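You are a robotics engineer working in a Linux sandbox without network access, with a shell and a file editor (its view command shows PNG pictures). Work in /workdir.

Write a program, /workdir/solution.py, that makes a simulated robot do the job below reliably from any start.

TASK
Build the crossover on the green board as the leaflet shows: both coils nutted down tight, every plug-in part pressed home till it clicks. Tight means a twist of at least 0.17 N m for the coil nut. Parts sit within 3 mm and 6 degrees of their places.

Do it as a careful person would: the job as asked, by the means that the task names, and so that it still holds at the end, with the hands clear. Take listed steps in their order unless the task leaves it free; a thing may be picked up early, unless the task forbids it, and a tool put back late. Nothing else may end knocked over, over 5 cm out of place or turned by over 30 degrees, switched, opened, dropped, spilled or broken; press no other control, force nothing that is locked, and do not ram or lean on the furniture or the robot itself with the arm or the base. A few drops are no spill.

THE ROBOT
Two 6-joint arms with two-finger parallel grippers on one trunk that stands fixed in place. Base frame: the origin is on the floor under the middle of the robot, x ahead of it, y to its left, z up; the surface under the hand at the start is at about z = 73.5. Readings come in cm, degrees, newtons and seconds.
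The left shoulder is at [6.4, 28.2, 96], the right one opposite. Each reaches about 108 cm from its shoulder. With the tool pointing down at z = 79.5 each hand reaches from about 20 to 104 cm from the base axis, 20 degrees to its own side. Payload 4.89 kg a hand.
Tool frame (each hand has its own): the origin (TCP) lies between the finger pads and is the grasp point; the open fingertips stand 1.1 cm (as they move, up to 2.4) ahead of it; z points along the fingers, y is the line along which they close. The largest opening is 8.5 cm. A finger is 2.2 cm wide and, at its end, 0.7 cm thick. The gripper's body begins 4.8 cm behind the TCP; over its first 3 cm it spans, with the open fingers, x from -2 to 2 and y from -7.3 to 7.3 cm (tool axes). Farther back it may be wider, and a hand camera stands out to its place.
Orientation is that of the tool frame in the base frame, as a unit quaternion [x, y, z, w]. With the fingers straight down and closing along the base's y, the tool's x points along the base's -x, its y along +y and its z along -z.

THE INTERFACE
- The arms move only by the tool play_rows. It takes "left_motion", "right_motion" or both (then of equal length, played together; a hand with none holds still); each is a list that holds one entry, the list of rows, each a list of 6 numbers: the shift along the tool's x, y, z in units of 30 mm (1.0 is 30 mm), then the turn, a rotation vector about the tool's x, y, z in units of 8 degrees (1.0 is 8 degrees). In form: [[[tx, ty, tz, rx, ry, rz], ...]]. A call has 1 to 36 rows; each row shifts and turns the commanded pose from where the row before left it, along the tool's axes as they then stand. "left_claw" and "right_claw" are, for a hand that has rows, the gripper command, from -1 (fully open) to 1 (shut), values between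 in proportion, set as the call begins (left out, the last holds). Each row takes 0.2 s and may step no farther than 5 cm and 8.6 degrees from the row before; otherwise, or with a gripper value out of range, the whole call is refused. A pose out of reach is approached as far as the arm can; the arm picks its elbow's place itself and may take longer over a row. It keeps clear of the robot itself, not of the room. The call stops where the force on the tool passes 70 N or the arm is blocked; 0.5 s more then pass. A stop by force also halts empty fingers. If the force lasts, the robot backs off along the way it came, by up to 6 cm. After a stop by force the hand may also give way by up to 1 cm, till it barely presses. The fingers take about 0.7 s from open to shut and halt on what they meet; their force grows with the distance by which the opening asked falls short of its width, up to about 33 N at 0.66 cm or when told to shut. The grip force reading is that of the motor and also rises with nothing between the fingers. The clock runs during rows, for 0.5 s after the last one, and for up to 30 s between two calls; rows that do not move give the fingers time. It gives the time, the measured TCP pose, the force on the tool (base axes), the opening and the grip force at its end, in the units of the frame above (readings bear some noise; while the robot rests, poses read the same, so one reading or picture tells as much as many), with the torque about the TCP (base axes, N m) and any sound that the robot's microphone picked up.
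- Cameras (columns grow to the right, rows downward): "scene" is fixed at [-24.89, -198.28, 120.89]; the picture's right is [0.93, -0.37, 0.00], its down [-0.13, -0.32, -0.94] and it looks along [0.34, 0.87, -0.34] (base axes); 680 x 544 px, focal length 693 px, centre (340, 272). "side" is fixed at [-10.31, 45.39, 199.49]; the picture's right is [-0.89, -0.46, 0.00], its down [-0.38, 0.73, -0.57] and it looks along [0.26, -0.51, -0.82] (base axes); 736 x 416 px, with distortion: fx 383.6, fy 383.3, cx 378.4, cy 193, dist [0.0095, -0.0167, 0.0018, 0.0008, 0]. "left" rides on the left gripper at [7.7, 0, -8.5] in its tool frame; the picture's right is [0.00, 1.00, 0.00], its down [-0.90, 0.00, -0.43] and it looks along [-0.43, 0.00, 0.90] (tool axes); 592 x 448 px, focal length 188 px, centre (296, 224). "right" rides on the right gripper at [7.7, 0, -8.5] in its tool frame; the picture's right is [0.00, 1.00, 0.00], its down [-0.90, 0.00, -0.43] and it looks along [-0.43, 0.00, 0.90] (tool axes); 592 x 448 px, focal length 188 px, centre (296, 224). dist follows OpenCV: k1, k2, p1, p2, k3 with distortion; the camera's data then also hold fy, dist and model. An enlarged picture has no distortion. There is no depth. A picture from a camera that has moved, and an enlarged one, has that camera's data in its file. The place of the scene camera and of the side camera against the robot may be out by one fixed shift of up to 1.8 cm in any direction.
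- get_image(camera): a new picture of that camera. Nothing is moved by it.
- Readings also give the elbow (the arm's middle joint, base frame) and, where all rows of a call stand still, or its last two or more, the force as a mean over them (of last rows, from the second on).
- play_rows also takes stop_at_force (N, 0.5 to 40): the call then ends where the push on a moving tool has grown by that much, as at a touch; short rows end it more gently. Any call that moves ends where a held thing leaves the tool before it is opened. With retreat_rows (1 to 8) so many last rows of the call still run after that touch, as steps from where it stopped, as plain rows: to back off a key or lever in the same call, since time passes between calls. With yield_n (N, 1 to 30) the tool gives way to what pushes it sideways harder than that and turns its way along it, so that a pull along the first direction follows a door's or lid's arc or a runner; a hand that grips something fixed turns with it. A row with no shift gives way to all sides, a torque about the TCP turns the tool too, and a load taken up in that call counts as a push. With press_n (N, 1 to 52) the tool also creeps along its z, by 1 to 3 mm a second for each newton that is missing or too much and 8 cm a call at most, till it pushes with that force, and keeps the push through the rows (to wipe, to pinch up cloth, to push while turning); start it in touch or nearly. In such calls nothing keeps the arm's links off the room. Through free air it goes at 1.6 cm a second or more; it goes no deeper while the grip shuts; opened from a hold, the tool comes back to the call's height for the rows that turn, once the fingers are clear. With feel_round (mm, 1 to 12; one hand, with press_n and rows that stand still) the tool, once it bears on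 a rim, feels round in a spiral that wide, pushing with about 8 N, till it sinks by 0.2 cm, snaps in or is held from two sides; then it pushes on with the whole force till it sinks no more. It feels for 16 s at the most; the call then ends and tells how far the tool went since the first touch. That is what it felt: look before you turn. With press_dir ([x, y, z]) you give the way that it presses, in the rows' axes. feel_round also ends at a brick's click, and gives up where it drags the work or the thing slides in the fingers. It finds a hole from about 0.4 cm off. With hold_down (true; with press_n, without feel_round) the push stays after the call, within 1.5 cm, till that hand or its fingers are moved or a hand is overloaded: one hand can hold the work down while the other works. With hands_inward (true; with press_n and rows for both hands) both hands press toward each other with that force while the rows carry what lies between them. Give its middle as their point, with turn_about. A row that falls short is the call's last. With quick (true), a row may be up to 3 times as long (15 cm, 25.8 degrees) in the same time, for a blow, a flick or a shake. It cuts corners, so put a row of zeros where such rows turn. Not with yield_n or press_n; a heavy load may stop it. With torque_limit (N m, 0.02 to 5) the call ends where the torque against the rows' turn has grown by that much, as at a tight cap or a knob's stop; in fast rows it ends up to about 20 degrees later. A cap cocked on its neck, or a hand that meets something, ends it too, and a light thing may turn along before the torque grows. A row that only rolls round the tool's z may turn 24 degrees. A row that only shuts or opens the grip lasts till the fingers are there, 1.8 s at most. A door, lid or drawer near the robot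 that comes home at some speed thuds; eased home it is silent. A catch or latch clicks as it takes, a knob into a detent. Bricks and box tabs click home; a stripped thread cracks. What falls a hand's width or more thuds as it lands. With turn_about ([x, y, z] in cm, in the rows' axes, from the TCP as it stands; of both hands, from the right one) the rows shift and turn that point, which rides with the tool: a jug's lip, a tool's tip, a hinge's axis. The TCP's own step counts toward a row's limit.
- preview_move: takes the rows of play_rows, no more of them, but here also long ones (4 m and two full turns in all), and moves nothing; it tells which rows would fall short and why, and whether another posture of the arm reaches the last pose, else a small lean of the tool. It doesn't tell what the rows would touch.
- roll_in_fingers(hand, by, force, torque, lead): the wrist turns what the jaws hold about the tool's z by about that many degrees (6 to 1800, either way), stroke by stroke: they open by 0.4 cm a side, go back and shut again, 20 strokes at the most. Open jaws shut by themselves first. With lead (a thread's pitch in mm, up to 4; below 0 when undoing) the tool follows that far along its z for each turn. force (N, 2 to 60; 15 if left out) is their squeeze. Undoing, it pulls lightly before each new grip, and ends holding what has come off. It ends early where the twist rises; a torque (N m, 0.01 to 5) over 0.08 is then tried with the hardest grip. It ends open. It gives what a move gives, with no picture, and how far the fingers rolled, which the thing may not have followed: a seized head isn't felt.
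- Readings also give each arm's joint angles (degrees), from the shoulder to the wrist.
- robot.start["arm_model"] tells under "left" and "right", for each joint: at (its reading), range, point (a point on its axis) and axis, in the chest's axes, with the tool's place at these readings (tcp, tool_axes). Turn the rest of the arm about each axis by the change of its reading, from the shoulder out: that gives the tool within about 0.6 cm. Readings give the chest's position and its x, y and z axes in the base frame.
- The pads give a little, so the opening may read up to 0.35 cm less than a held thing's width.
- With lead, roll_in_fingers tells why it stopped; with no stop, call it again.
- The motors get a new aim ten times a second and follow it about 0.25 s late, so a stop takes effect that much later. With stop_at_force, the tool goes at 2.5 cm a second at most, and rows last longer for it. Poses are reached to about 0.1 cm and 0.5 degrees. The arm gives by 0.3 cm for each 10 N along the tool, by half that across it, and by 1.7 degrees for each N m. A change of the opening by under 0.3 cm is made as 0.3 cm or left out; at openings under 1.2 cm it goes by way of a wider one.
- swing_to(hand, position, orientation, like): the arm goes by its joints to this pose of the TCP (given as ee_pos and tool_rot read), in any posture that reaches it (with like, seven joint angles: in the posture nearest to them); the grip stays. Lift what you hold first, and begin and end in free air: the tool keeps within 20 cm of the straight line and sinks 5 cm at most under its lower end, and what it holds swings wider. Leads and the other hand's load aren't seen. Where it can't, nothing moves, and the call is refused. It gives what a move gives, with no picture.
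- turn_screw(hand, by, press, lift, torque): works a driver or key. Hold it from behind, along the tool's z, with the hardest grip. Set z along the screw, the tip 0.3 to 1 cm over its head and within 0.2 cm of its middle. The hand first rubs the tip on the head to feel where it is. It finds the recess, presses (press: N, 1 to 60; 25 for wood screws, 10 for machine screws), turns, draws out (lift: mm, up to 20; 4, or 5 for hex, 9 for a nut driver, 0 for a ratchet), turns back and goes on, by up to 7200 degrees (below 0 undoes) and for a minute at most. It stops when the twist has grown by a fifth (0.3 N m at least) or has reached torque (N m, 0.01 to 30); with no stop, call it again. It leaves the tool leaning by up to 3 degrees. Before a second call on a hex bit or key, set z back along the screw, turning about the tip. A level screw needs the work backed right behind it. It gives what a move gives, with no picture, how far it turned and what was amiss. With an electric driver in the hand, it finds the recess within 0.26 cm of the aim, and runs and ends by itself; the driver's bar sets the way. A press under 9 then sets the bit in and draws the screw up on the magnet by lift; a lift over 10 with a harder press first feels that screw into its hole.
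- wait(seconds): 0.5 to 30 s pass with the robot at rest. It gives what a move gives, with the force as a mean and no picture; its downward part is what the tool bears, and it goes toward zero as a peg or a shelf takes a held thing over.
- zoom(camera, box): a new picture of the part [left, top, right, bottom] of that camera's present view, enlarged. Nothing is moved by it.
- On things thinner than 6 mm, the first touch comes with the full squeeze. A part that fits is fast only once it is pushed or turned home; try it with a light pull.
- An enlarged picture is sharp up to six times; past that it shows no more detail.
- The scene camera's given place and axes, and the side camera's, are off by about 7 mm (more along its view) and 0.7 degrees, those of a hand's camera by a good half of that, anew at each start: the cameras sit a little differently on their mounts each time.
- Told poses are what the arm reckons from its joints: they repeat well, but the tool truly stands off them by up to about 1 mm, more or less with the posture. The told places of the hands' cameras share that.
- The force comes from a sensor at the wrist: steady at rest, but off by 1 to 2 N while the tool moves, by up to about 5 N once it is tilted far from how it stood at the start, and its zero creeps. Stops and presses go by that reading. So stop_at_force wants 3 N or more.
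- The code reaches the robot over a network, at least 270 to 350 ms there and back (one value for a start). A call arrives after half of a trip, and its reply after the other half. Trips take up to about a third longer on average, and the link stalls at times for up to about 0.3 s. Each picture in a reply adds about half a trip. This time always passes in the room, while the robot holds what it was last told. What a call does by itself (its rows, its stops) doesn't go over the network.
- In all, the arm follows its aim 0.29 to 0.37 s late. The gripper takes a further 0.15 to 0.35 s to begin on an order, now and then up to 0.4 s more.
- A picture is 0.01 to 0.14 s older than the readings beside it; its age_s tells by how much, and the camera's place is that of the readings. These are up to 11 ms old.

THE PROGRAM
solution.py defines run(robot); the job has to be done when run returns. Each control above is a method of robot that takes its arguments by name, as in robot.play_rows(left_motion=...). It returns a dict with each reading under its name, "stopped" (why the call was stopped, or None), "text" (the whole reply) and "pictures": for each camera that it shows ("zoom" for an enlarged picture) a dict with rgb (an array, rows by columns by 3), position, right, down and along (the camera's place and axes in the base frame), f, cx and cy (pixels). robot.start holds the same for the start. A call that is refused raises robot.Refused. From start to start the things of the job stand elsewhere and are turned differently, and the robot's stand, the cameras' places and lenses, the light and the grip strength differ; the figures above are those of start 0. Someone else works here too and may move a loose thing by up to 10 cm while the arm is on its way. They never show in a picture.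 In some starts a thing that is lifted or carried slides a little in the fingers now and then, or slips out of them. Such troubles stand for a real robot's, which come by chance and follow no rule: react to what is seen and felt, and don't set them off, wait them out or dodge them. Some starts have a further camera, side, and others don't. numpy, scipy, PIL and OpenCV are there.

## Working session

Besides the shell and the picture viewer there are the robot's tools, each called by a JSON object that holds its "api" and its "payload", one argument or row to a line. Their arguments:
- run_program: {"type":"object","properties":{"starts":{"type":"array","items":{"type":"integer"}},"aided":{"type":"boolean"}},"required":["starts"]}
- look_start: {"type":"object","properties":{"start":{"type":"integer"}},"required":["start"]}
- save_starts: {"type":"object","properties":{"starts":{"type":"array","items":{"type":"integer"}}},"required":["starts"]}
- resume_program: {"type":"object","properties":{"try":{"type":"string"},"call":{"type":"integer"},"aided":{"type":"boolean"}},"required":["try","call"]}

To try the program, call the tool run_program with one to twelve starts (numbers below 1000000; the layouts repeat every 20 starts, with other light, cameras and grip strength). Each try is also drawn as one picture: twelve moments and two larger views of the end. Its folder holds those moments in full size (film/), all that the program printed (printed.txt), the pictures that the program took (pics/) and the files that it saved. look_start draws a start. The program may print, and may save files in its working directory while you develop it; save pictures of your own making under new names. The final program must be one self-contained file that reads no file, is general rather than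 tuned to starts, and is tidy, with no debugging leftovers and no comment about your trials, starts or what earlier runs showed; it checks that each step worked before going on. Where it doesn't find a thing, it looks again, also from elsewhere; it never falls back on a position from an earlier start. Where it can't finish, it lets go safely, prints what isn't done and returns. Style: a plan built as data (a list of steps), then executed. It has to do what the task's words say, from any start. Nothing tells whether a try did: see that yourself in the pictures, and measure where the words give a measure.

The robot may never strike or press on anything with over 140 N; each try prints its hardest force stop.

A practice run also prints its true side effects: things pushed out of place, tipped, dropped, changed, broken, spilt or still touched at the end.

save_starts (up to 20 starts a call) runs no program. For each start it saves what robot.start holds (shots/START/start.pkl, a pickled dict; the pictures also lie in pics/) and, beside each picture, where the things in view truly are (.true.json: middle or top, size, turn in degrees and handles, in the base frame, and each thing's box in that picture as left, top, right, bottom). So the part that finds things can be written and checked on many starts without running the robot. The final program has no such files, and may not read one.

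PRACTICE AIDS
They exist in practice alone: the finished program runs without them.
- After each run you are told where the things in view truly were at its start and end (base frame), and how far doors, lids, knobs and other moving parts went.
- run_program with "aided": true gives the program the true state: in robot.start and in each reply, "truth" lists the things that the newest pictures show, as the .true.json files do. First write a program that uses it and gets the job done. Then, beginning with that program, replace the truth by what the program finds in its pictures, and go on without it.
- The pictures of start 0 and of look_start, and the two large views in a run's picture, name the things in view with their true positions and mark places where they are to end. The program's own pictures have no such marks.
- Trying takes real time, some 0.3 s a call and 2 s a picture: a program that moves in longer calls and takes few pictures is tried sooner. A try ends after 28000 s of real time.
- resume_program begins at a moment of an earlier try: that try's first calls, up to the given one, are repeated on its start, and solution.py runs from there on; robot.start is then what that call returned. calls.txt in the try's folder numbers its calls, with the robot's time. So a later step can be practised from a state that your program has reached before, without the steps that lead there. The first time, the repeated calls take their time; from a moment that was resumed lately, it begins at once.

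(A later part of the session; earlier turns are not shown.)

```bash
cd /workdir && cat src/a_base.py src/b_board.py
```

```text
"""Build the crossover on the green board, in the order of the leaflet.

The left hand sets the coils and nuts and plugs the parts in.  The right hand picks each plug-in
part off the table by its ends and hands it over, so that its pins point along the left tool.
Lengths are in cm and angles in degrees; a pose is a 4 x 4 matrix in the base frame.
"""
from dataclasses import dataclass
from functools import cached_property
from itertools import product
from typing import Callable, NamedTuple

import cv2
import numpy as np
from scipy import ndimage
from scipy.optimize import least_squares
from scipy.spatial.transform import Rotation


# ---------------------------------------------------------------- the kit

@dataclass(frozen=True)
class Kind:
    """A kind of part.  Its frame lies in the middle of its body; any pins point along -z."""
    name: str
    colour: str
    size: tuple          # of the body, along x, y and z
    pitch: float = 0.0   # from pin to pin, along x
    bore: float = 0.0    # round parts have a hole of this width along z
    collar: float = 0.0  # the height of a narrower foot under the body


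LARGE_COIL = Kind("large coil", "black", (5.4, 5.4, 2.8), bore=0.68)
SMALL_COIL = Kind("small coil", "black", (4.0, 4.0, 2.0), bore=0.68)
NUT = Kind("coil nut", "brass", (2.43, 2.43, 0.9), bore=0.64, collar=0.4)
RESISTOR = Kind("resistor", "white", (5.2, 1.3, 2.0), pitch=4.4)
LARGE_CAPACITOR = Kind("large capacitor", "red", (4.6, 2.4, 3.2), pitch=3.75)
MEDIUM_CAPACITOR = Kind("medium capacitor", "yellow", (3.6, 1.8, 2.7), pitch=2.75)
SMALL_CAPACITOR = Kind("small capacitor", "blue", (3.0, 1.5, 2.3), pitch=2.1)
LINK = Kind("link plug", "orange", (2.4, 1.3, 2.4), pitch=1.4)
HOLDER = Kind("wooden holder", "wood", (17.5, 15.0, 1.6))
PIN_LENGTH, PIN_RADIUS = 1.0, 0.2
COLLAR_WIDTH = 1.35
FLANGE = 0.15            # how far a coil's flanges stand out from its winding

# The board's frame lies in the middle of its top, with y along its long side.
BOARD_SIZE = (15.6, 27.0, 1.6)
PLACES = {
    "L1": (LARGE_COIL, (3.2, 9.3)), "L2": (SMALL_COIL, (3.4, -10.0)),
    "R1": (RESISTOR, (-0.6, 3.4)), "R2": (RESISTOR, (-0.6, -3.4)),
    "C1": (LARGE_CAPACITOR, (4.2, 2.2)), "C2": (MEDIUM_CAPACITOR, (4.2, -3.8)),
    "C3": (SMALL_CAPACITOR, (-4.0, -9.8)),
    "J1": (LINK, (-4.6, 10.0)), "J2": (LINK, (-5.0, 0.0)),
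}
SOCKETS = np.array([(x, y + side * kind.pitch / 2, 0.0) for kind, (x, y) in PLACES.values()
                    if kind.pitch for side in (-1, 1)])
SOCKET_RADIUS = 0.37

# ---------------------------------------------------------------- the robot

TABLE_Z = 73.5
TRAVEL_Z = TABLE_Z + 13.0
MAX_OPENING = 8.5
CAMERA_PLACE = np.array([7.68, 0.0, -8.43])
CAMERA_AXES = np.array([[0.0, -0.9026, -0.4305], [1.0, 0.0, 0.0], [0.0, -0.4305, 0.9026]])
ARM_LENGTH, WRIST_ASIDE, WRIST_LINK, WRIST_TO_TCP = 81.7, 13.4, 10.0, 24.2
DOWN = np.diag([-1.0, 1.0, -1.0])
UP = np.array([0.0, 0.0, 1.0])
STILL = [0.0] * 6


class Failed(Exception):
    """A try at a step did not work."""


# ---------------------------------------------------------------- geometry

def pose(position=(0, 0, 0), axes=np.eye(3)):
    result = np.eye(4)
    result[:3, :3], result[:3, 3] = axes, position
    return result


def turn(axis, degrees):
    return Rotation.from_euler(axis, degrees, degrees=True).as_matrix()


def nudged(frame, step):
    """The frame after a shift and a rotation vector (radians), both in its own axes."""
    return frame @ pose(step[:3], Rotation.from_rotvec(step[3:]).as_matrix())


def difference(a, b):
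    """The step that nudges frame a to frame b."""
    relative = np.linalg.inv(a) @ b
    return np.r_[relative[:3, 3], Rotation.from_matrix(relative[:3, :3]).as_rotvec()]


def apply(frame, points):
    return np.asarray(points, float) @ frame[:3, :3].T + frame[:3, 3]


def lifted(frame, height):
    return pose(frame[:3, 3] + height * UP, frame[:3, :3])


def unit(vectors):
    return vectors / (np.linalg.norm(vectors, axis=-1, keepdims=True) + 1e-12)


def heading(vector):
    return float(np.degrees(np.arctan2(vector[1], vector[0])))


def attitude(yaw=0.0, lean=(0.0, 0.0, 0.0)):
    """Tool axes: pointing down, turned about the vertical, then leant by a rotation vector."""
    return Rotation.from_rotvec(lean, degrees=True).as_matrix() @ turn("z", yaw) @ DOWN


def yaw_and_lean(axes):
    """The arguments of attitude() that give these axes."""
    across = np.cross(-UP, axes[:, 2])
    lean = unit(across) * np.degrees(np.arctan2(np.linalg.norm(across), -axes[2, 2]))
    upright = Rotation.from_rotvec(-lean, degrees=True).as_matrix() @ axes
    return heading(-upright[:, 0]), lean


def fingertip(opening):
    """How far the fingertips stand ahead of the TCP; they swing on links of 5.7 cm."""
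    return np.sqrt(5.715 ** 2 - (opening / 2 - 0.55) ** 2) - 3.29


# ---------------------------------------------------------------- pictures

class View:
    """A picture, with the pose of its camera (x right, y down, z along its view)."""

    def __init__(self, picture, camera, usual_grey=None):
        self.rgb = np.asarray(picture["rgb"], np.float32)
        self.camera, self.usual_grey = camera, usual_grey
        self.focal = picture["f"]
        self.centre = np.array([picture["cx"], picture["cy"]]) - 0.5

    @property
    def eye(self):
        return self.camera[:3, 3]

    @cached_property
    def grey(self):
        """The colour of the bare table: that of the light, greyish, cooler pixels, if any table shows."""
        pixels = self.rgb.reshape(-1, 3)[::5]
        top = pixels.max(1)
        greenish = pixels @ [-0.5, 1, -0.5] > 0.07 * top
        pixels = pixels[(top - pixels.min(1) < 0.3 * top) & (top > 70) & (top < 250) & ~greenish]
        usual = np.full(3, 170.0) if self.usual_grey is None else self.usual_grey
        if len(pixels) < 50:
            return usual
        coolness = pixels[:, 2] / pixels[:, 0]
        grey = np.median(pixels[coolness >= np.median(coolness)], axis=0)
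        return grey if self.usual_grey is None or np.ptp(np.log(grey / usual)) < 0.04 else usual

    def project(self, points, camera=None):
        local = apply(np.linalg.inv(self.camera if camera is None else camera), points)
        return self.centre + self.focal * local[..., :2] / np.maximum(local[..., 2:], 1e-3)

    def on_level(self, pixels, z):
        """Where the rays through these pixels meet the level z."""
        flat = (np.asarray(pixels, float) - self.centre) / self.focal
        rays = np.concatenate([flat, np.ones_like(flat[..., :1])], -1) @ self.camera[:3, :3].T
        return self.eye + rays * (z - self.eye[2]) / np.minimum(rays[..., 2:], -1e-3)

    def holds(self, pixels, margin=1):
        return np.all((pixels >= margin) & (pixels < np.array(self.rgb.shape[1::-1]) - margin), -1)

    def sample(self, pixels, image=None):
        image = self.rgb if image is None else image
        grid = np.asarray(pixels, np.float32).reshape(len(pixels), -1, 2)
        values = cv2.remap(image, grid, None, cv2.INTER_LINEAR, borderMode=cv2.BORDER_REPLICATE)
        return values.reshape(pixels.shape[:-1] + image.shape[2:])

    def from_above(self, frame, half, cell):
        """The frame's xy plane as a picture (rows along x), its points, and which were seen."""
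        x, y = np.meshgrid(*(np.arange(-h, h + cell / 2, cell) for h in half), indexing="ij")
        points = apply(frame, np.stack([x, y, np.zeros_like(x)], -1))
        pixels = self.project(points)
        return self.sample(pixels), points, self.holds(pixels)


# ---------------------------------------------------------------- an arm

class Arm:
    """One arm with its gripper and its hand camera; both arms share the newest readings."""

    def __init__(self, robot, side, readings):
        self.robot, self.side, self.readings = robot, side, readings
        self.outward = 1.0 if side == "left" else -1.0
        self.lens = robot.start["pictures"][side]
        self.shoulder = np.add(robot.start["chest position"], robot.start["arm_model"][side]["point"][0])
        self.mount_error = np.zeros(6)
        self.usual_grey = None
        told = self.told_camera(self.lens)
        self.told_shift = told[:3, 3] - self.pose[:3, 3] - told[:3, :3] @ CAMERA_AXES.T @ CAMERA_PLACE
        self.held = None    # the part in the fingers, with its frame in the tool's

    def reading(self, name):
        return np.array(self.readings[f"{self.side}_{name}"], float)

    @property
    def pose(self):
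        return pose(self.reading("ee_pos"), Rotation.from_quat(self.reading("tool_rot")).as_matrix())

    @property
    def height(self):
        return float(self.reading("ee_pos")[2])

    @property
    def opening(self):
        return float(self.reading("gripper_width"))

    def reaches(self, target, spare=1.0):
        """Whether the arm gets to this pose with some length to spare."""
        wrist = target[:3, 3] - WRIST_TO_TCP * target[:3, 2] - self.shoulder
        out = max(np.hypot(*wrist[:2]), WRIST_ASIDE)
        aside = turn("z", heading(wrist) + self.outward * np.degrees(np.arcsin(WRIST_ASIDE / out)))[:, 1]
        forearm_end = wrist + self.outward * WRIST_ASIDE * aside - WRIST_LINK * unit(np.cross(target[:3, 2], aside))
        return np.linalg.norm(forearm_end) < ARM_LENGTH - spare

    def within_reach(self, target):
        """The pose, drawn in toward the shoulder as far as need be."""
        inward = unit((self.shoulder - target[:3, 3]) * [1, 1, 0])
        nearer = (pose(target[:3, 3] + shift * inward, target[:3, :3]) for shift in np.arange(0, 30, 0.3))
        return next((option for option in nearer if self.reaches(option, 0.3)), target)

    def call(self, control, **arguments):
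        try:
            reply = control(**arguments)
        except self.robot.Refused as refusal:
            raise Failed(f"a call was refused: {refusal}") from refusal
        self.readings.update(reply)
        return reply

    def play(self, rows, opening=None, **options):
        if opening is not None:
            options[f"{self.side}_claw"] = float(np.clip(1 - 2 * opening / MAX_OPENING, -1, 1))
        options[f"{self.side}_motion"] = [[[float(value) for value in row] for row in rows]]
        return self.call(self.robot.play_rows, **options)

    def rows_to(self, target, stride):
        """Rows along a straight line; the wrist turns by way of its middle position."""
        start = self.pose
        (yaw0, lean0), (yaw1, lean1) = yaw_and_lean(start[:3, :3]), yaw_and_lean(target[:3, :3])
        joints = self.outward * self.reading("joint angles")
        yaw0 += 360 * round((joints[-1] - joints[0] - yaw0) / 360)    # the wrist may be wound past half a turn
        way = target[:3, 3] - start[:3, 3]
        angle = abs(yaw1 - yaw0) + np.linalg.norm(lean1 - lean0)
        count = int(np.ceil(max(np.linalg.norm(way) / stride, angle / 8.0, 1)))
        path = [pose(start[:3, 3] + t * way,
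                     attitude(yaw0 + t * (yaw1 - yaw0), lean0 + t * (lean1 - lean0)))
                for t in np.linspace(0, 1, count + 1)]
        steps = [difference(a, b) for a, b in zip(path, path[1:])]
        return [np.r_[step[:3] / 3.0, np.degrees(step[3:]) / 8.0] for step in steps]

    def move(self, target, stride=4.0, opening=None, guard=None):
        """Go to the pose.  With a guard (N) a touch ends the move; returns whether it arrived."""
        rows = self.rows_to(target, stride) + [STILL]
        options = {} if guard is None else {"stop_at_force": guard}
        for first in range(0, len(rows), 36):
            if self.play(rows[first:first + 36], opening, **options)["stopped"]:
                return False
        return True

    def go(self, target, stride=4.0, opening=None, within=1.0):
        """Go through free air, and correct till the tool is that near to the pose."""
        for _ in range(4):
            if not self.move(target, stride, opening):
                raise Failed(f"the {self.side} arm was stopped: {self.readings['stopped']}")
            miss = difference(self.pose, target)
            if np.linalg.norm(miss[:3]) < within and np.linalg.norm(miss[3:]) < max(0.08 * within, 0.012):
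                return
        if np.linalg.norm(miss[:3]) > within + 0.3:
            raise Failed(f"the {self.side} arm does not reach {target[:3, 3].round(1)}")

    def rise(self):
        if self.height < TRAVEL_Z - 1:
            self.go(self.within_reach(lifted(self.pose, TRAVEL_Z - self.height)), stride=2.5)

    def travel(self, target, opening=None, within=1.0):
        """Go up, across above everything on the table, and down to the pose."""
        self.rise()
        if target[2, 3] < TRAVEL_Z - 1:
            self.go(self.within_reach(lifted(target, TRAVEL_Z - target[2, 3])), opening=opening)
        self.go(self.within_reach(target), opening=opening, within=within)

    def park(self):
        """Stand aside, out of the other arm's way."""
        aside = pose([45.0, self.outward * 50.0, TRAVEL_Z + 12], DOWN)
        if np.linalg.norm(difference(self.pose, aside)) > 2:
            self.travel(aside)

    def grip(self, opening):
        self.play([STILL], opening)

    @staticmethod
    def told_camera(picture):
        axes = np.column_stack([picture["right"], picture["down"], picture["along"]])
        return pose(picture["position"], Rotation.from_matrix(axes).as_matrix())

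    def camera_of(self, picture):
        camera = self.told_camera(picture)
        camera[:3, 3] -= self.told_shift
        return nudged(camera, self.mount_error)

    def look(self, points, span):
        """An enlarged picture that takes in the point or points and is at least about span wide there."""
        camera = nudged(self.pose @ pose(CAMERA_PLACE, CAMERA_AXES), self.mount_error)
        whole = View(self.lens, camera)
        full = np.array(whole.rgb.shape[1::-1], float)
        points = np.atleast_2d(points)
        pixels = whole.project(points)
        depth = max((points.mean(0) - whole.eye) @ camera[:3, 2], 1.0)
        size = full * np.clip(max(span * whole.focal / depth / full[0], *np.ptp(pixels, axis=0) / full), 1 / 6, 0.98)
        corner = np.clip((pixels.min(0) + pixels.max(0) - size) / 2, 0, full - size)
        box = [float(value) for value in np.r_[corner, corner + size]]
        picture = self.call(self.robot.zoom, camera=self.side, box=box)["pictures"]["zoom"]
        return View(picture, self.camera_of(picture), self.usual_grey)

    def look_from(self, eye, points, span, yaw=0.0, pitch=0.0):
        """Take the camera to the eye, or as near to it as the arm gets, and look at the points."""
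        inward = unit((self.shoulder - eye) * [1, 1, 0])
        for step in range(40):
            axes = turn("z", yaw) @ turn("y", pitch - min(2 * step, 25)) @ DOWN
            target = pose(eye + 0.7 * step * inward - axes @ CAMERA_PLACE, axes)
            if self.reaches(target, 2.0):
                break
        self.rise()
        self.go(target, opening=None if self.held else MAX_OPENING)
        return self.look(points, span)


# ---------------------------------------------------------------- finding the board

def shades(rgb, grey):
    """Hue (degrees), saturation and value, such that the given grey is neutral and of value 1."""
    return np.moveaxis(cv2.cvtColor((rgb / grey).astype(np.float32), cv2.COLOR_RGB2HSV), -1, 0)


def slab(view, colour, size):
    """A rough frame on top of the slab of this colour and size in a wide view, or None."""
    cell = 0.2
    level = pose([view.eye[0] + 5, view.eye[1], TABLE_Z + size[2]])
    rgb, points, seen = view.from_above(level, (35, 50), cell)
    mask = ndimage.binary_closing(seen & (likeness(colour, rgb, view.grey) > 0.5))
    labels, count = ndimage.label(ndimage.binary_opening(ndimage.binary_fill_holes(mask), iterations=4))
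    best, frame = 0.5 * size[0] * size[1], None
    for label in range(1, count + 1):
        patch = points[labels == label][:, :2].astype(np.float32)
        middle, sides, angle = cv2.minAreaRect(patch)
        area = len(patch) * cell ** 2
        if area > best and np.all(np.sort(sides) < 1.3 * np.sort(size[:2])):
            yaw = angle if (sides[0] < sides[1]) == (size[0] < size[1]) else angle + 90
            best, frame = area, pose([*middle, level[2, 3]], turn("z", (yaw + 90) % 180 - 90))
    return frame


def board_print(cell):
    """The white outlines and the sockets of the board, as seen from above."""
    half = np.array(BOARD_SIZE[:2]) / 2 - 0.6
    x, y = np.meshgrid(*(np.arange(-h, h + cell / 2, cell) for h in half), indexing="ij")
    ink = np.zeros(x.shape, np.float32)
    for kind, (u, v) in PLACES.values():
        if kind.bore:
            gap = np.hypot(x - u, y - v) - kind.size[0] / 2
        else:
            gap = np.maximum(abs(x - u) - kind.size[1] / 2, abs(y - v) - kind.size[0] / 2)
        ink[abs(gap - 0.125) < 0.07] = 1
    for u, v, _ in SOCKETS:
        ink[abs(np.hypot(x - u, y - v) - 0.29) < 0.09] = 1
    return cv2.GaussianBlur(ink, (0, 0), 0.15 / cell), half


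def match_print(view, frame, yaws, heights, reach):
    """The frame near the given one at which the board's print fits the view best."""
    cell = 0.08
    template, half = board_print(cell)
    margin = round(reach / cell) * cell
    best = (0.3, None)
    for yaw, height in product(yaws, heights):
        turned = frame @ pose(height * UP, turn("z", yaw))
        red = view.from_above(turned, half + margin, cell)[0][..., 0]
        ink = cv2.morphologyEx(red, cv2.MORPH_TOPHAT, np.ones((7, 7), np.uint8))
        ink = cv2.GaussianBlur(ink, (0, 0), 0.15 / cell)
        _, score, _, (column, row) = cv2.minMaxLoc(cv2.matchTemplate(ink, template, cv2.TM_CCOEFF_NORMED))
        if score > best[0]:
            best = (score, turned @ pose([row * cell - margin, column * cell - margin, 0]))
    return best[1]


def socket_pixels(view, frame):
    """The middles of the socket rings that show near their places: {number: pixel}."""
    angles = np.linspace(0, 2 * np.pi, 32, endpoint=False)
    spokes = np.stack([np.cos(angles), np.sin(angles), np.zeros(32)], -1)
    design = np.column_stack([spokes[:, :2], np.ones(32)])
    shifts = np.array([(a, b, 0) for a in np.linspace(-0.4, 0.4, 17) for b in np.linspace(-0.4, 0.4, 17)])
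    radii = np.linspace(0.26, 0.48, 23)

    def red(points):
        return view.sample(view.project(apply(frame, points)))[..., 0]

    found = {}
    for number, socket in enumerate(SOCKETS):
        if not view.holds(view.project(apply(frame, socket)), 15):
            continue
        ring, hole = (red(socket + shifts[:, None] + radius * spokes) for radius in (0.29, 0.1))
        middle = socket + shifts[np.argmax(np.percentile(ring, 25, axis=1) - hole.mean(1))]
        for _ in range(2):
            fall = np.clip(-np.diff(red(middle + spokes[:, None] * radii[:, None])), 0, None) ** 2
            fall *= abs(np.arange(22) - fall.argmax(1)[:, None]) < 6
            rim = fall @ (radii[1:] + radii[:-1]) / 2 / (fall.sum(1) + 1e-9)
            circle = least_squares(lambda c: design @ c - rim, [0, 0, SOCKET_RADIUS], loss="cauchy", f_scale=0.015)
            middle = middle + [*circle.x[:2], 0]
        if np.median(abs(circle.fun)) < 0.015 and abs(circle.x[2] - SOCKET_RADIUS) < 0.05:
            found[number] = view.project(apply(frame, middle))
    return found


def adjust(sightings, frame):
    """The camera's error on its mount and the board's frame that explain the sockets seen."""
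    def board(x):
        return frame @ pose(x[6:9], turn("z", np.degrees(x[9])))

    def misses(x):
        pixels = [view.project(apply(board(x), SOCKETS[list(found)]), nudged(view.camera, x[:6]))
                  - list(found.values()) for view, found in sightings]
        means = [miss.mean(0) for miss in pixels]
        # The arm's own error shifts a whole picture, so the mean miss counts once only.
        return np.concatenate([(miss - mean).ravel() / 0.15 for miss, mean in zip(pixels, means)]
                              + [mean / 0.5 for mean in means]
                              + [x[:3] / [0.4, 0.4, 0.8], x[3:6] / np.radians(0.5)])

    solution = least_squares(misses, np.zeros(10), loss="soft_l1")
    return solution.x[:6], board(solution.x), float(np.sqrt(np.mean(solution.fun ** 2)))


def calibrate(arm, frame):
    """Look at the board from several sides; gauges the arm's camera and returns the board's frame."""
    sightings = []
    stations = [(0, 0, 30), (0, -18, 23), (0, 22, 27), (75, 20, 26), (80, -10, 22),
                (-80, -10, 22), (-75, 20, 26), (0, 5, 20)]
    for yaw, pitch, distance in stations:
        sight = turn("z", yaw) @ turn("y", pitch) @ unit(np.array([0.15, 0, -1]))
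        view = arm.look_from(frame[:3, 3] - distance * sight, frame[:3, 3], 33, yaw, pitch)
        seen = frame if sightings else match_print(view, frame, np.r_[-8:9:2, 172:189:2], [-1.5, 0, 1.5], 6.0)
        if seen is not None:
            seen = match_print(view, seen, [-1, 0, 1], np.linspace(-2.5, 2.5, 11), 2.5)
        found = socket_pixels(view, seen) if seen is not None else {}
        if len(found) >= 6:
            frame = frame if sightings else pose([*seen[:2, 3], frame[2, 3]], seen[:3, :3])
            sightings.append((view, found))
    if len(sightings) < 4:
        raise Failed("the board's sockets were not seen")
    error, frame, scatter = adjust(sightings, frame)
    if scatter > 3:
        raise Failed("the views of the board do not agree")
    arm.mount_error = arm.mount_error + error
    arm.usual_grey = np.median([view.grey for view, _ in sightings], axis=0)
    return frame
```

```bash
cd /workdir && cat src/c_fit.py src/d_find.py src/e_grasp.py
```

```text
# ---------------------------------------------------------------- fitting a part's edges

ROUNDING = 0.15
RIM, CREASE, PIN = 0, 1, 2


class Fit(NamedTuple):
    """A part's pose, and the shares of its edges that the views bear out."""
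    frame: np.ndarray
    rim: float = 0.0
    pins: float = 0.0       # or the hole
    weakest: float = 0.0    # of the rim, in that direction across the pictures where it is least


def behind_box(points, eye, middle, half):
    """For which points the way to the eye leads through a box that lies along the axes."""
    way = eye - points
    way = np.where(abs(way) < 1e-9, 1e-9, way)
    near, far = np.sort([(middle + sign * np.asarray(half) - points) / way for sign in (-1, 1)], axis=0)
    return np.maximum(near.max(1), 0) < np.minimum(far.min(1), 1)


def joined(runs):
    """Runs of (points, direction or directions, sort) as three arrays."""
    return (np.concatenate([points for points, _, _ in runs]),
            np.concatenate([np.broadcast_to(along, points.shape) for points, along, _ in runs]),
            np.concatenate([np.full(len(points), sort) for points, _, sort in runs]))


def box_edges(kind, eye):
    """Points on the edges of a plug-in part that show from the eye: (points, directions, sorts)."""
    half = np.array(kind.size) / 2
    runs = []
    for axis, a, b in product(range(3), (-1, 1), (-1, 1)):
        along, first, second = np.roll(np.eye(3), -axis, axis=0) * np.array([[1], [a], [b]])
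        core = (first + second) * (half - ROUNDING)
        facing = sum(normal @ (eye - core) > 0 for normal in (first, second))
        if facing:
            out = unit(first + second) if facing == 2 else unit(np.cross(along, eye - core))
            steps = np.linspace(-1, 1, int(np.clip(8 * half[axis], 5, 24))) * (half[axis] - 0.2)
            runs.append((core + ROUNDING * out * np.sign(out @ (first + second)) + np.outer(steps, along),
                         along, CREASE if facing == 2 else RIM))
    for end, side in product((-1, 1), (-1, 1)) if kind.pitch else ():
        root = np.array([end * kind.pitch / 2, 0, -half[2]])
        out = side * unit(np.cross(UP, eye - root))
        points = root + PIN_RADIUS * out - np.outer(np.linspace(0.12, 0.62, 5), UP)
        runs.append((points[~behind_box(points, eye, 0, half + 0.03)], UP, PIN))
    return joined(runs)


def round_edges(kind, eye):
    """The same for a coil or a nut: its rims, the mouth of its hole and, seen from aside, its flanks."""
    angles = np.linspace(0, 2 * np.pi, 48, endpoint=False)
    spokes = np.stack([np.cos(angles), np.sin(angles), np.zeros(48)], -1)
    radius, face = kind.size[0] / 2, UP * np.sign(eye[2]) * kind.size[2] / 2
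    foot = -UP * (kind.size[2] / 2 + kind.collar)
    front = spokes @ eye > radius + 0.1 * np.linalg.norm(eye)
    rings = [(face, radius, spokes[front], CREASE), (face, radius, spokes[~front], RIM),
             (-face, radius, spokes[front], RIM), (face if eye[2] > 0 else foot, kind.bore / 2, spokes[::3], PIN)]
    if kind.collar and unit(eye)[2] < 0.5:
        rings.append((foot, COLLAR_WIDTH / 2, spokes[front][::2], PIN))
    runs = [(middle + size * rays, np.cross(UP, rays), sort) for middle, size, rays, sort in rings]
    if abs(unit(eye)[2]) < 0.5:
        flank = unit(np.cross(UP, eye)) * (radius - (0 if kind.collar else FLANGE))
        runs += [(side * flank + np.outer(np.linspace(-0.7, 0.7, 8), face), UP, RIM) for side in (-1, 1)]
    return joined(runs)


def seen_edges(kind, frame, view, window, screens):
    """Search across each edge of the part for the nearest sharp change of colour.

    Screens are boxes (pose, half sizes) that may hide the part.  Gives the edge points (in the
    part's frame), their sorts, the picture's normals there (scaled to measure cm), the pixels
    found and the contrast there.
    """
    eye = apply(np.linalg.inv(frame), view.eye)
    points, directions, sorts = (round_edges if kind.bore else box_edges)(kind, eye)
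    world = apply(frame, points)
    keep = view.holds(view.project(world), 3)
    for box, half in screens:
        inverse = np.linalg.inv(box)
        keep &= ~behind_box(apply(inverse, world), apply(inverse, view.eye), 0, half)
    if not keep.any():
        return None
    points, directions, sorts, world = points[keep], directions[keep], sorts[keep], world[keep]
    pixels = view.project(world)
    along = unit(view.project(apply(frame, points + 0.01 * directions)) - pixels)
    normals = along[:, ::-1] * [1, -1]
    scale = view.focal / ((frame[:3, 3] - view.eye) @ view.camera[:3, 2])
    pace = max(0.015 * scale, 0.7)
    count = int(np.ceil(window * scale / pace)) + 3
    offsets = np.arange(-count, count + 1) * pace
    lines = pixels[:, None] + offsets[:, None] * normals[:, None]
    profile = np.mean([view.sample(lines + k * pace * along[:, None]) for k in (-3, -1.5, 0, 1.5, 3)], axis=0)
    profile = ndimage.gaussian_filter1d(profile, 0.8, axis=1)
    change = profile[:, 4:] - profile[:, :-4]
    tint = change - change.mean(2, keepdims=True)
    contrast = np.sqrt((change ** 2).mean(2) + 3 * (tint ** 2).mean(2))
    peaks = (contrast[:, 1:-1] >= contrast[:, :-2]) & (contrast[:, 1:-1] > contrast[:, 2:])
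    nearness = np.exp(-(offsets[3:-3] / (window * scale)) ** 2)
    best = 1 + np.argmax(peaks * np.sqrt(contrast[:, 1:-1]) * nearness, axis=1)
    before, peak, after = (contrast[np.arange(len(best)), best + k] for k in (-1, 0, 1))
    fine = np.clip(0.5 * (before - after) / np.minimum(before - 2 * peak + after, -1e-6), -0.5, 0.5)
    found = pixels + (offsets[2:-2][best] + fine * pace)[:, None] * normals
    return points, sorts, normals / scale, found, peak * peaks.any(1)


def fit_edges(kind, frame, views, leeway, windows=(0.3, 0.2, 0.12, 0.07), screens=(), pins=True):
    """Refine a part's pose; leeway (6 numbers, its own axes) tells how far it is likely to be off."""
    guess = frame
    for window in windows:
        seen = [(view, *edges) for view in views if (edges := seen_edges(kind, frame, view, window, screens))]
        if not seen:
            return Fit(frame)
        sorts = np.concatenate([entry[2] for entry in seen])
        contrast = np.concatenate([entry[5] for entry in seen])

        def misses(trial):
            return np.concatenate([((view.project(apply(trial, points)) - found) * normals).sum(1)
                                   for view, points, _, normals, found, _ in seen])

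        trust = np.array([1.0, 0.1, 0.5 * pins])[sorts] * np.clip(contrast / 20, 0, 1) ** 2 / 0.05 ** 2
        slopes = np.column_stack([(misses(nudged(frame, step)) - misses(frame)) / 1e-4 for step in 1e-4 * np.eye(6)])
        stiffness = np.diag(1 / np.asarray(leeway, float) ** 2)
        for _ in range(6):
            miss = misses(frame)
            weighted = slopes.T * trust / (1 + (miss / (0.25 * window)) ** 2)
            frame = nudged(frame, -np.linalg.solve(weighted @ slopes + stiffness,
                                                   weighted @ miss + stiffness @ difference(guess, frame)))
    borne = np.exp(-(misses(frame) / 0.06) ** 2) * np.clip(contrast / 14, 0, 1) ** 2
    normals = unit(np.concatenate([entry[3] for entry in seen]))
    facing = (normals @ [[1, 0.71, 0, -0.71], [0, 0.71, 1, 0.71]]).T ** 4 * (sorts == RIM)
    rim, pins, *ways = (borne @ which / max(which.sum(), 12) for which in (sorts == RIM, sorts == PIN, *facing))
    return Fit(frame, rim, pins, min(ways))


# ---------------------------------------------------------------- finding the parts

def ramp(values, zero, one):
    return np.clip((values - zero) / (one - zero), 0, 1)


def likeness(colour, rgb, grey):
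    """How much each pixel is of the colour, from 0 to 1."""
    hue, saturation, value = shades(rgb, grey)
    if colour == "black":
        return np.maximum(ramp(value, 0.85, 0.55) * ramp(saturation, 0.6, 0.4), likeness("copper", rgb, grey))
    if colour == "white":
        warm = ramp((rgb[..., 0] / grey[0] - rgb[..., 2] / grey[2]) / (value + 0.01), 0.01, 0.05)
        return np.maximum(warm * ramp(saturation, 0.3, 0.2) * ramp(value, 0.95, 1.15), ramp(rgb.min(-1), 240, 249))
    middle, width, least = {"red": (-1, 11, 0.3), "orange": (18, 10, 0.3), "copper": (17, 14, 0.4),
                            "wood": (29, 8, 0.3), "yellow": (43, 13, 0.33), "brass": (43, 13, 0.22),
                            "green": (135, 45, 0.13), "blue": (217, 22, 0.3)}[colour]
    off = abs((hue - middle + 180) % 360 - 180)
    return ramp(off, width, width - 3) * ramp(saturation, 0.7 * least, 1.2 * least) * ramp(value, 0.08, 0.2)


def blobs(kind, view, allowed):
    """Allowed places where the view shows a blob of the kind's colour and about its size.

    Blobs that stand alone come first, then the clearest ones at the edge of a wide patch of that colour.
    """
    cell = 0.2
    middle = view.on_level(np.array(view.rgb.shape[1::-1]) / 2, TABLE_Z)
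    rgb, points, seen = view.from_above(pose(middle + UP * min(kind.size)), (34, 42), cell)
    match = likeness(kind.colour, cv2.GaussianBlur(rgb, (0, 0), 0.8), view.grey) * seen
    radius = np.sqrt(np.prod(sorted(kind.size)[1:])) / 2 / cell
    labels, _ = ndimage.label(ndimage.binary_opening(match > 0.5, iterations=2))
    wide = (labels > 0) & (np.bincount(labels.ravel())[labels] > 20 * radius ** 2)
    found = []
    for layer, most in ((match * ~ndimage.binary_dilation(wide, iterations=3), 5), (match, 2)):
        strength = ndimage.gaussian_filter(layer, 0.6 * radius) - 0.8 * ndimage.gaussian_filter(layer, 1.8 * radius)
        peaks = (strength == ndimage.maximum_filter(strength, int(2 * radius))) & (strength > 0.13)
        found += [point for point in points[peaks][np.argsort(-strength[peaks])]
                  if allowed(point) and all(np.linalg.norm(point - other) > 1.0 for other in found)][:most]
    return found


def match_face(kind, views, middle, sides, reach):
    """Where a level face with these sides fits best near the middle: (score, frame)."""
    cell = 0.1
    disc = kind.bore and sides[0] == sides[1]
    margin = max(sides) / 2 + 0.4
    x, y = np.meshgrid(*[np.arange(-round(margin / cell), round(margin / cell) + 1) * cell] * 2, indexing="ij")
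    gap = np.hypot(x, y) - sides[0] / 2 if disc else np.maximum(abs(x) - sides[0] / 2, abs(y) - sides[1] / 2)
    rim = np.exp(-(gap / 0.15) ** 2)
    kernels = [rim * slope ** 2 / rim.sum() for slope in np.gradient(gap, cell)] + [(gap < -0.15) / (gap < -0.15).sum()]
    matches = []
    for yaw in [0] if disc else range(0, 180, 8):
        frame = pose(middle, turn("z", yaw))
        score = 0
        for view in views:
            rgb, points, _ = view.from_above(frame, [reach + margin] * 2, cell)
            layers = [np.minimum(np.linalg.norm(slope, axis=2) / 22, 1) for slope in np.gradient(rgb, axis=(0, 1))]
            layers.append(likeness(kind.colour, rgb, view.grey))
            across, along, inside = (cv2.matchTemplate(np.float32(layer), np.float32(kernel), cv2.TM_CCORR)
                                     for layer, kernel in zip(layers, kernels))
            score = score + (across + along) * (0.3 + inside) / len(views)
        row, column = np.unravel_index(score.argmax(), score.shape)
        matches.append((score.max(), pose(points[row + len(x) // 2, column + len(x) // 2], frame[:3, :3])))
    return max(matches, key=lambda match: match[0])


def colour_share(kind, frame, views):
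    """How much of the part's middle has its colour, in the view that shows it best."""
    grid = np.stack(np.meshgrid(*[np.linspace(-0.3, 0.3, 5)] * 3), -1).reshape(25, 5, 3) * kind.size
    return max(likeness(kind.colour, view.sample(view.project(apply(frame, grid))), view.grey).mean() for view in views)


def copper_share(kind, frame, views):
    """How much of a coil's side is wound with copper, in the view that shows it best."""
    shares = []
    for view in views:
        front = unit(apply(np.linalg.inv(frame), view.eye) * [1, 1, 0]) * (kind.size[0] / 2 - 0.2)
        side = np.array([turn("z", angle) @ front for angle in range(-40, 41, 10)])[:, None] + np.outer([-0.5, 0], UP)
        shares.append(likeness("copper", view.sample(view.project(apply(frame, side))), view.grey).mean())
    return max(shares)


def rough_poses(kind, views, near, ground, reach):
    """Guesses at the pose of a part near a point, one for each side it may lie on, the likeliest first."""
    rests = [np.eye(3), turn("x", 90)] if kind.bore else [turn("x", 90), turn("x", 180), turn("y", 90)]
    guesses = []
    for rest, rise in product(rests, (0.0, 0.7)):
        extent = abs(rest.round()) @ kind.size
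        middle = ground + rise + extent[2] / 2 + kind.collar * rest[2, 2]
        face = 0.0 if kind.bore and rest[2, 2] < 0.5 else extent[2] / 2    # a roller is widest at its middle
        score, frame = match_face(kind, views, [*near[:2], middle + face], extent[:2], reach)
        guesses.append((score, frame @ pose(-face * UP, rest)))
    return [frame for _, frame in sorted(guesses, key=lambda guess: -guess[0])]


def locate(kind, views, near, ground, reach=2.0):
    """The pose of a part of this kind near a point, with a mark from 0 to 1."""
    leeway = [0.6, 0.6, 0.6] + ([0.05, 0.05, 0.01] if kind.bore else [0.25, 0.25, 0.25])

    def fit(frame, **options):
        return fit_edges(kind, frame, views, leeway, **options)

    fits = [fit(frame, pins=False) for frame in rough_poses(kind, views, near, ground, reach)[:4]]
    best = max(fits, key=lambda result: result.rim)
    for _ in range(2 if len(views) > 1 and best.rim < 0.85 else 0):
        tilted = [best.frame @ pose(axes=turn(axis, angle)) for axis in "xyz" for angle in (-17, 17)]
        best = max([best] + [fit(frame, pins=False) for frame in tilted], key=lambda result: result.rim)
    ways = range(0, 360, 90 if kind.size[0] == kind.size[2] else 180)
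    best = max((fit(best.frame @ pose(axes=turn("y", way)), windows=(0.12, 0.08, 0.06)) for way in ways),
               key=lambda result: result.rim + result.pins)
    mark = (0.7 * best.rim + 0.3 * best.pins) * ramp(best.weakest, 0.1, 0.4)
    mark *= ramp(colour_share(kind, best.frame, views), 0.1, 0.5)
    if kind.colour == "black" and (len(views) > 1 or abs(best.frame[2, 2]) < 0.7):    # its side shows
        mark *= ramp(copper_share(kind, best.frame, views), 0.1, 0.4)
    return best.frame, mark


# ---------------------------------------------------------------- choosing a grasp

FINGER_WIDTH, FINGER_THICKNESS = 2.2, 0.7
READY = 0.82    # the cosine of the greatest tilt at which a part is taken as it lies


class Way(NamedTuple):
    """A way to take a part."""
    axes: np.ndarray        # of the tool
    middle: np.ndarray      # between the pads
    width: float            # of the part there
    merit: float
    past: float = -np.inf   # how far the fingertips must get past the middle


@dataclass
class Grasp:
    tool: np.ndarray    # the tool's pose
    width: float        # of the part between the pads
    opening: float      # of the fingers on their way down


def block(frame, middle, size):
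    """A box, as (pose, half sizes)."""
    return frame @ pose(middle), np.array(size, float) / 2


def part_blocks(kind, frame):
    if kind.bore:
        across = [0.93 * kind.size[0], 0.39 * kind.size[0], kind.size[2] + kind.collar]
        return [block(frame @ pose(axes=turn("z", angle)), -kind.collar / 2 * UP, across) for angle in (0, 45, 90, 135)]
    pin = (2 * PIN_RADIUS, 2 * PIN_RADIUS, PIN_LENGTH)
    return [block(frame, (0, 0, 0), kind.size)] + [
        block(frame, (end * kind.pitch / 2, 0, -(kind.size[2] + PIN_LENGTH) / 2), pin) for end in (-1, 1)]


def slab_blocks(top, size, skirt):
    """A slab with its skirt and the two tabs by which it is bolted to the table."""
    foot = top @ pose(-size[2] * UP)
    blocks = [block(foot, (0, 0, size[2] / 2), size),
              block(foot, (0, 0, 0.25), (size[0] + 2 * skirt, size[1] + 2 * skirt, 0.5))]
    for side in (-1, 1):
        tab = side * (size[1] / 2 + skirt + 1.1)
        blocks += [block(foot, (0, tab, 0.15), (2.4, 2.2, 0.3)), block(foot, (0, tab, 0.35), (1.0, 1.0, 0.7))]
    return blocks


def finger_blocks(tool, opening):
    tip = fingertip(opening)
    return [block(tool, (0, side * (opening / 2 + 0.75), tip - 3), (FINGER_WIDTH + 0.2, 1.4, 6.2)) for side in (-1, 1)]


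def hand_points(width, opening):
    """Points of the room that the gripper takes while it shuts on that width, in the tool's frame."""
    tip, inner, outer = fingertip(width), width / 2 + 0.05, opening / 2 + FINGER_THICKNESS
    grids = [(np.linspace(-1.1, 1.1, 7), np.linspace(inner, outer, 4), tip - np.array([0, 0.4, 0.8, 1.5, 2.5])),
             (np.linspace(-0.8, 0.8, 5), [outer + 0.7], tip - np.array([1.0, 1.7, 2.5, 3.3])),
             (np.linspace(-1.9, 1.9, 5), np.linspace(inner, outer + 2.5, 4), tip - np.array([4.5, 6.0, 7.5])),
             ([-4.0, 4.0], [0.0, 2.0], [-9.0, -12.0, -15.0]), ([7.0, 9.5], [0.0, 1.5], [-7.0, -10.0])]
    points = np.concatenate([np.array(list(product(*grid))) for grid in grids])
    return np.concatenate([points, points * [1, -1, 1]])


def room(points, blocks):
    """The least distance from the points to the boxes; below 0 where one lies inside."""
    frames, halves = (np.array(values) for values in zip(*blocks))
    out = abs((points[None] - frames[:, None, :3, 3]) @ frames[:, :3, :3]) - halves[:, None]
    return float(np.min(np.linalg.norm(np.maximum(out, 0), axis=2) + np.minimum(out.max(2), 0)))


def tool_axes(closing, pointing):
    """Axes with these y and z, turned so that the camera is on the robot's side of the hand."""
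    closing = closing * (1 if np.cross(closing, pointing)[0] <= 0 else -1)
    return np.column_stack([np.cross(closing, pointing), closing, pointing])


def corners(kind, frame):
    """The outermost points of a part."""
    return np.concatenate([apply(box, np.array(list(product((-1, 1), repeat=3))) * half)
                           for box, half in part_blocks(kind, frame)])


def best_grasp(arm, kind, frame, ways, blocks, table):
    """The roomiest grasp in one of these ways, or None."""
    near = [box for box in blocks if room(frame[None, :3, 3], [box]) < 15]
    table_top = [block(pose(), (0, 0, table - 50), (500, 500, 100))]
    body = apply(frame, np.array(list(product((-0.5, 0.5), repeat=3))) * kind.size)
    best, best_mark = None, -np.inf
    for axes, middle, width, merit, past in ways:
        along = (body - middle) @ axes[:, 2]
        least = max(0.54, past - along.min())
        deepest = min(np.ptp(along) + kind.collar - 0.25, max(2.4, least + 0.4))
        for depth, margin in product(np.arange(deepest, least, -0.15), (0.6, 0.4, 0.25)):
            tool = pose(middle + (along.min() + depth - fingertip(width)) * axes[:, 2], axes)
            mark = merit + 0.6 * min(depth, 1.2) + 0.1 * depth + 0.7 * margin
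            if mark + 0.8 <= best_mark or not arm.reaches(tool, 0.3):
                continue
            points = apply(tool, hand_points(width, width + 2 * margin))
            clear = room(points, near) if near else 1.0
            mark += 2.0 * min(clear, 0.4)
            if clear > 0.12 and room(points, table_top) > 0.17 and mark > best_mark:
                best, best_mark = Grasp(tool, width, width + 2 * margin), mark
    return best


def readiness(kind, axes):
    """1 where a part rests as it is best taken: a nut on its collar, any other on a broad side."""
    level = axes[2, 2 if kind.bore else 1]
    return level if kind.collar else abs(level)


def has_room_between(kind):
    """Whether a finger fits between the two that hold the part by its ends."""
    return kind.size[0] > FINGER_WIDTH + 1.2


def end_ways(kind, frame):
    """By the ends of a plug-in part that lies on its side, leaving its top free for the other hand."""
    axes = tool_axes(frame[:3, 0], -frame[:3, 1] * np.sign(frame[2, 1]))
    covers = (1.4, 1.1, 1.8, 0.8, 2.2) if has_room_between(kind) else (1.0, 0.8, 1.15)
    return [Way(axes, apply(frame, (cover - FINGER_WIDTH / 2 - kind.size[2] / 2) * UP), kind.size[0],
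                -0.3 * abs(cover - covers[0])) for cover in covers]


def rim_ways(kind, frame):
    """From above, across a coil or nut."""
    middle, bore = frame[:3, 3], frame[:3, 2]
    if abs(bore[2]) < READY:
        return [Way(tool_axes(unit(np.cross(UP, bore)), -UP), middle, kind.size[0], 0.0, past=0.0)]
    pointing = -bore * np.sign(bore[2])
    return [Way(tool_axes(unit(np.cross(pointing, attitude(yaw)[:, 0])), pointing), middle, kind.size[0],
                -abs(yaw) / 900) for yaw in sorted(range(-90, 91, 15), key=abs)]


def tipping_ways(kind, frame):
    """Across a coil or nut that has fallen over, leaning so that the hand can tip it toward upright."""
    if readiness(kind, frame) > 0.5:
        return []
    if abs(frame[2, 2]) > READY:
        yaws = range(-90, 91, 30)
    else:
        yaws = [heading(-side * frame[:3, 2]) for side in ((1,) if kind.collar else (1, -1))]
    leaning = [turn("z", yaw) @ turn("y", -25) @ DOWN for yaw in yaws if abs(yaw) < 105]
    return [Way(axes, frame[:3, 3] - shift * axes[:, 0], kind.size[0], 2.0 - 0.5 * shift, past=0.05)
            for axes in leaning for shift in (0.0, 0.3, 0.6)]


def moving_ways(kind, frame):
    """Any way, just to move the part; a plug-in part across two level sides, or across its top and a pin."""
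    if kind.bore:
        return tipping_ways(kind, frame) + rim_ways(kind, frame)

    def across(axis, middle, width, merit, shifts, past=-np.inf):
        closing = frame[:3, axis]
        steepest = max((frame[:3, other] for other in range(3) if other != axis), key=lambda way: abs(way[2]))
        pointings = [-steepest * np.sign(steepest[2]), unit(closing[2] * closing - UP)]
        return [Way(axes, apply(frame, middle) + shift * axes[:, 0], width, merit - 0.3 * abs(shift), past)
                for axes in (tool_axes(closing, pointing) for pointing in pointings if abs(closing[2]) < 0.45)
                for shift in shifts]

    ways = [way for axis in (0, 1) for way in across(axis, (0, 0, 0), kind.size[axis], -0.2 * axis, (0, -0.5, 0.5, -1, 1))]
    if kind.pitch > FINGER_WIDTH + 1.0:
        ways += across(2, (0, 0, 0), kind.size[2], -0.4, (0,))
    for end in (-1, 1):
        ways += across(2, (end * kind.pitch / 2, 0, -PIN_LENGTH / 2), kind.size[2] + PIN_LENGTH, -0.7, (0, -0.6, 0.6), 0.2)
    return ways
```

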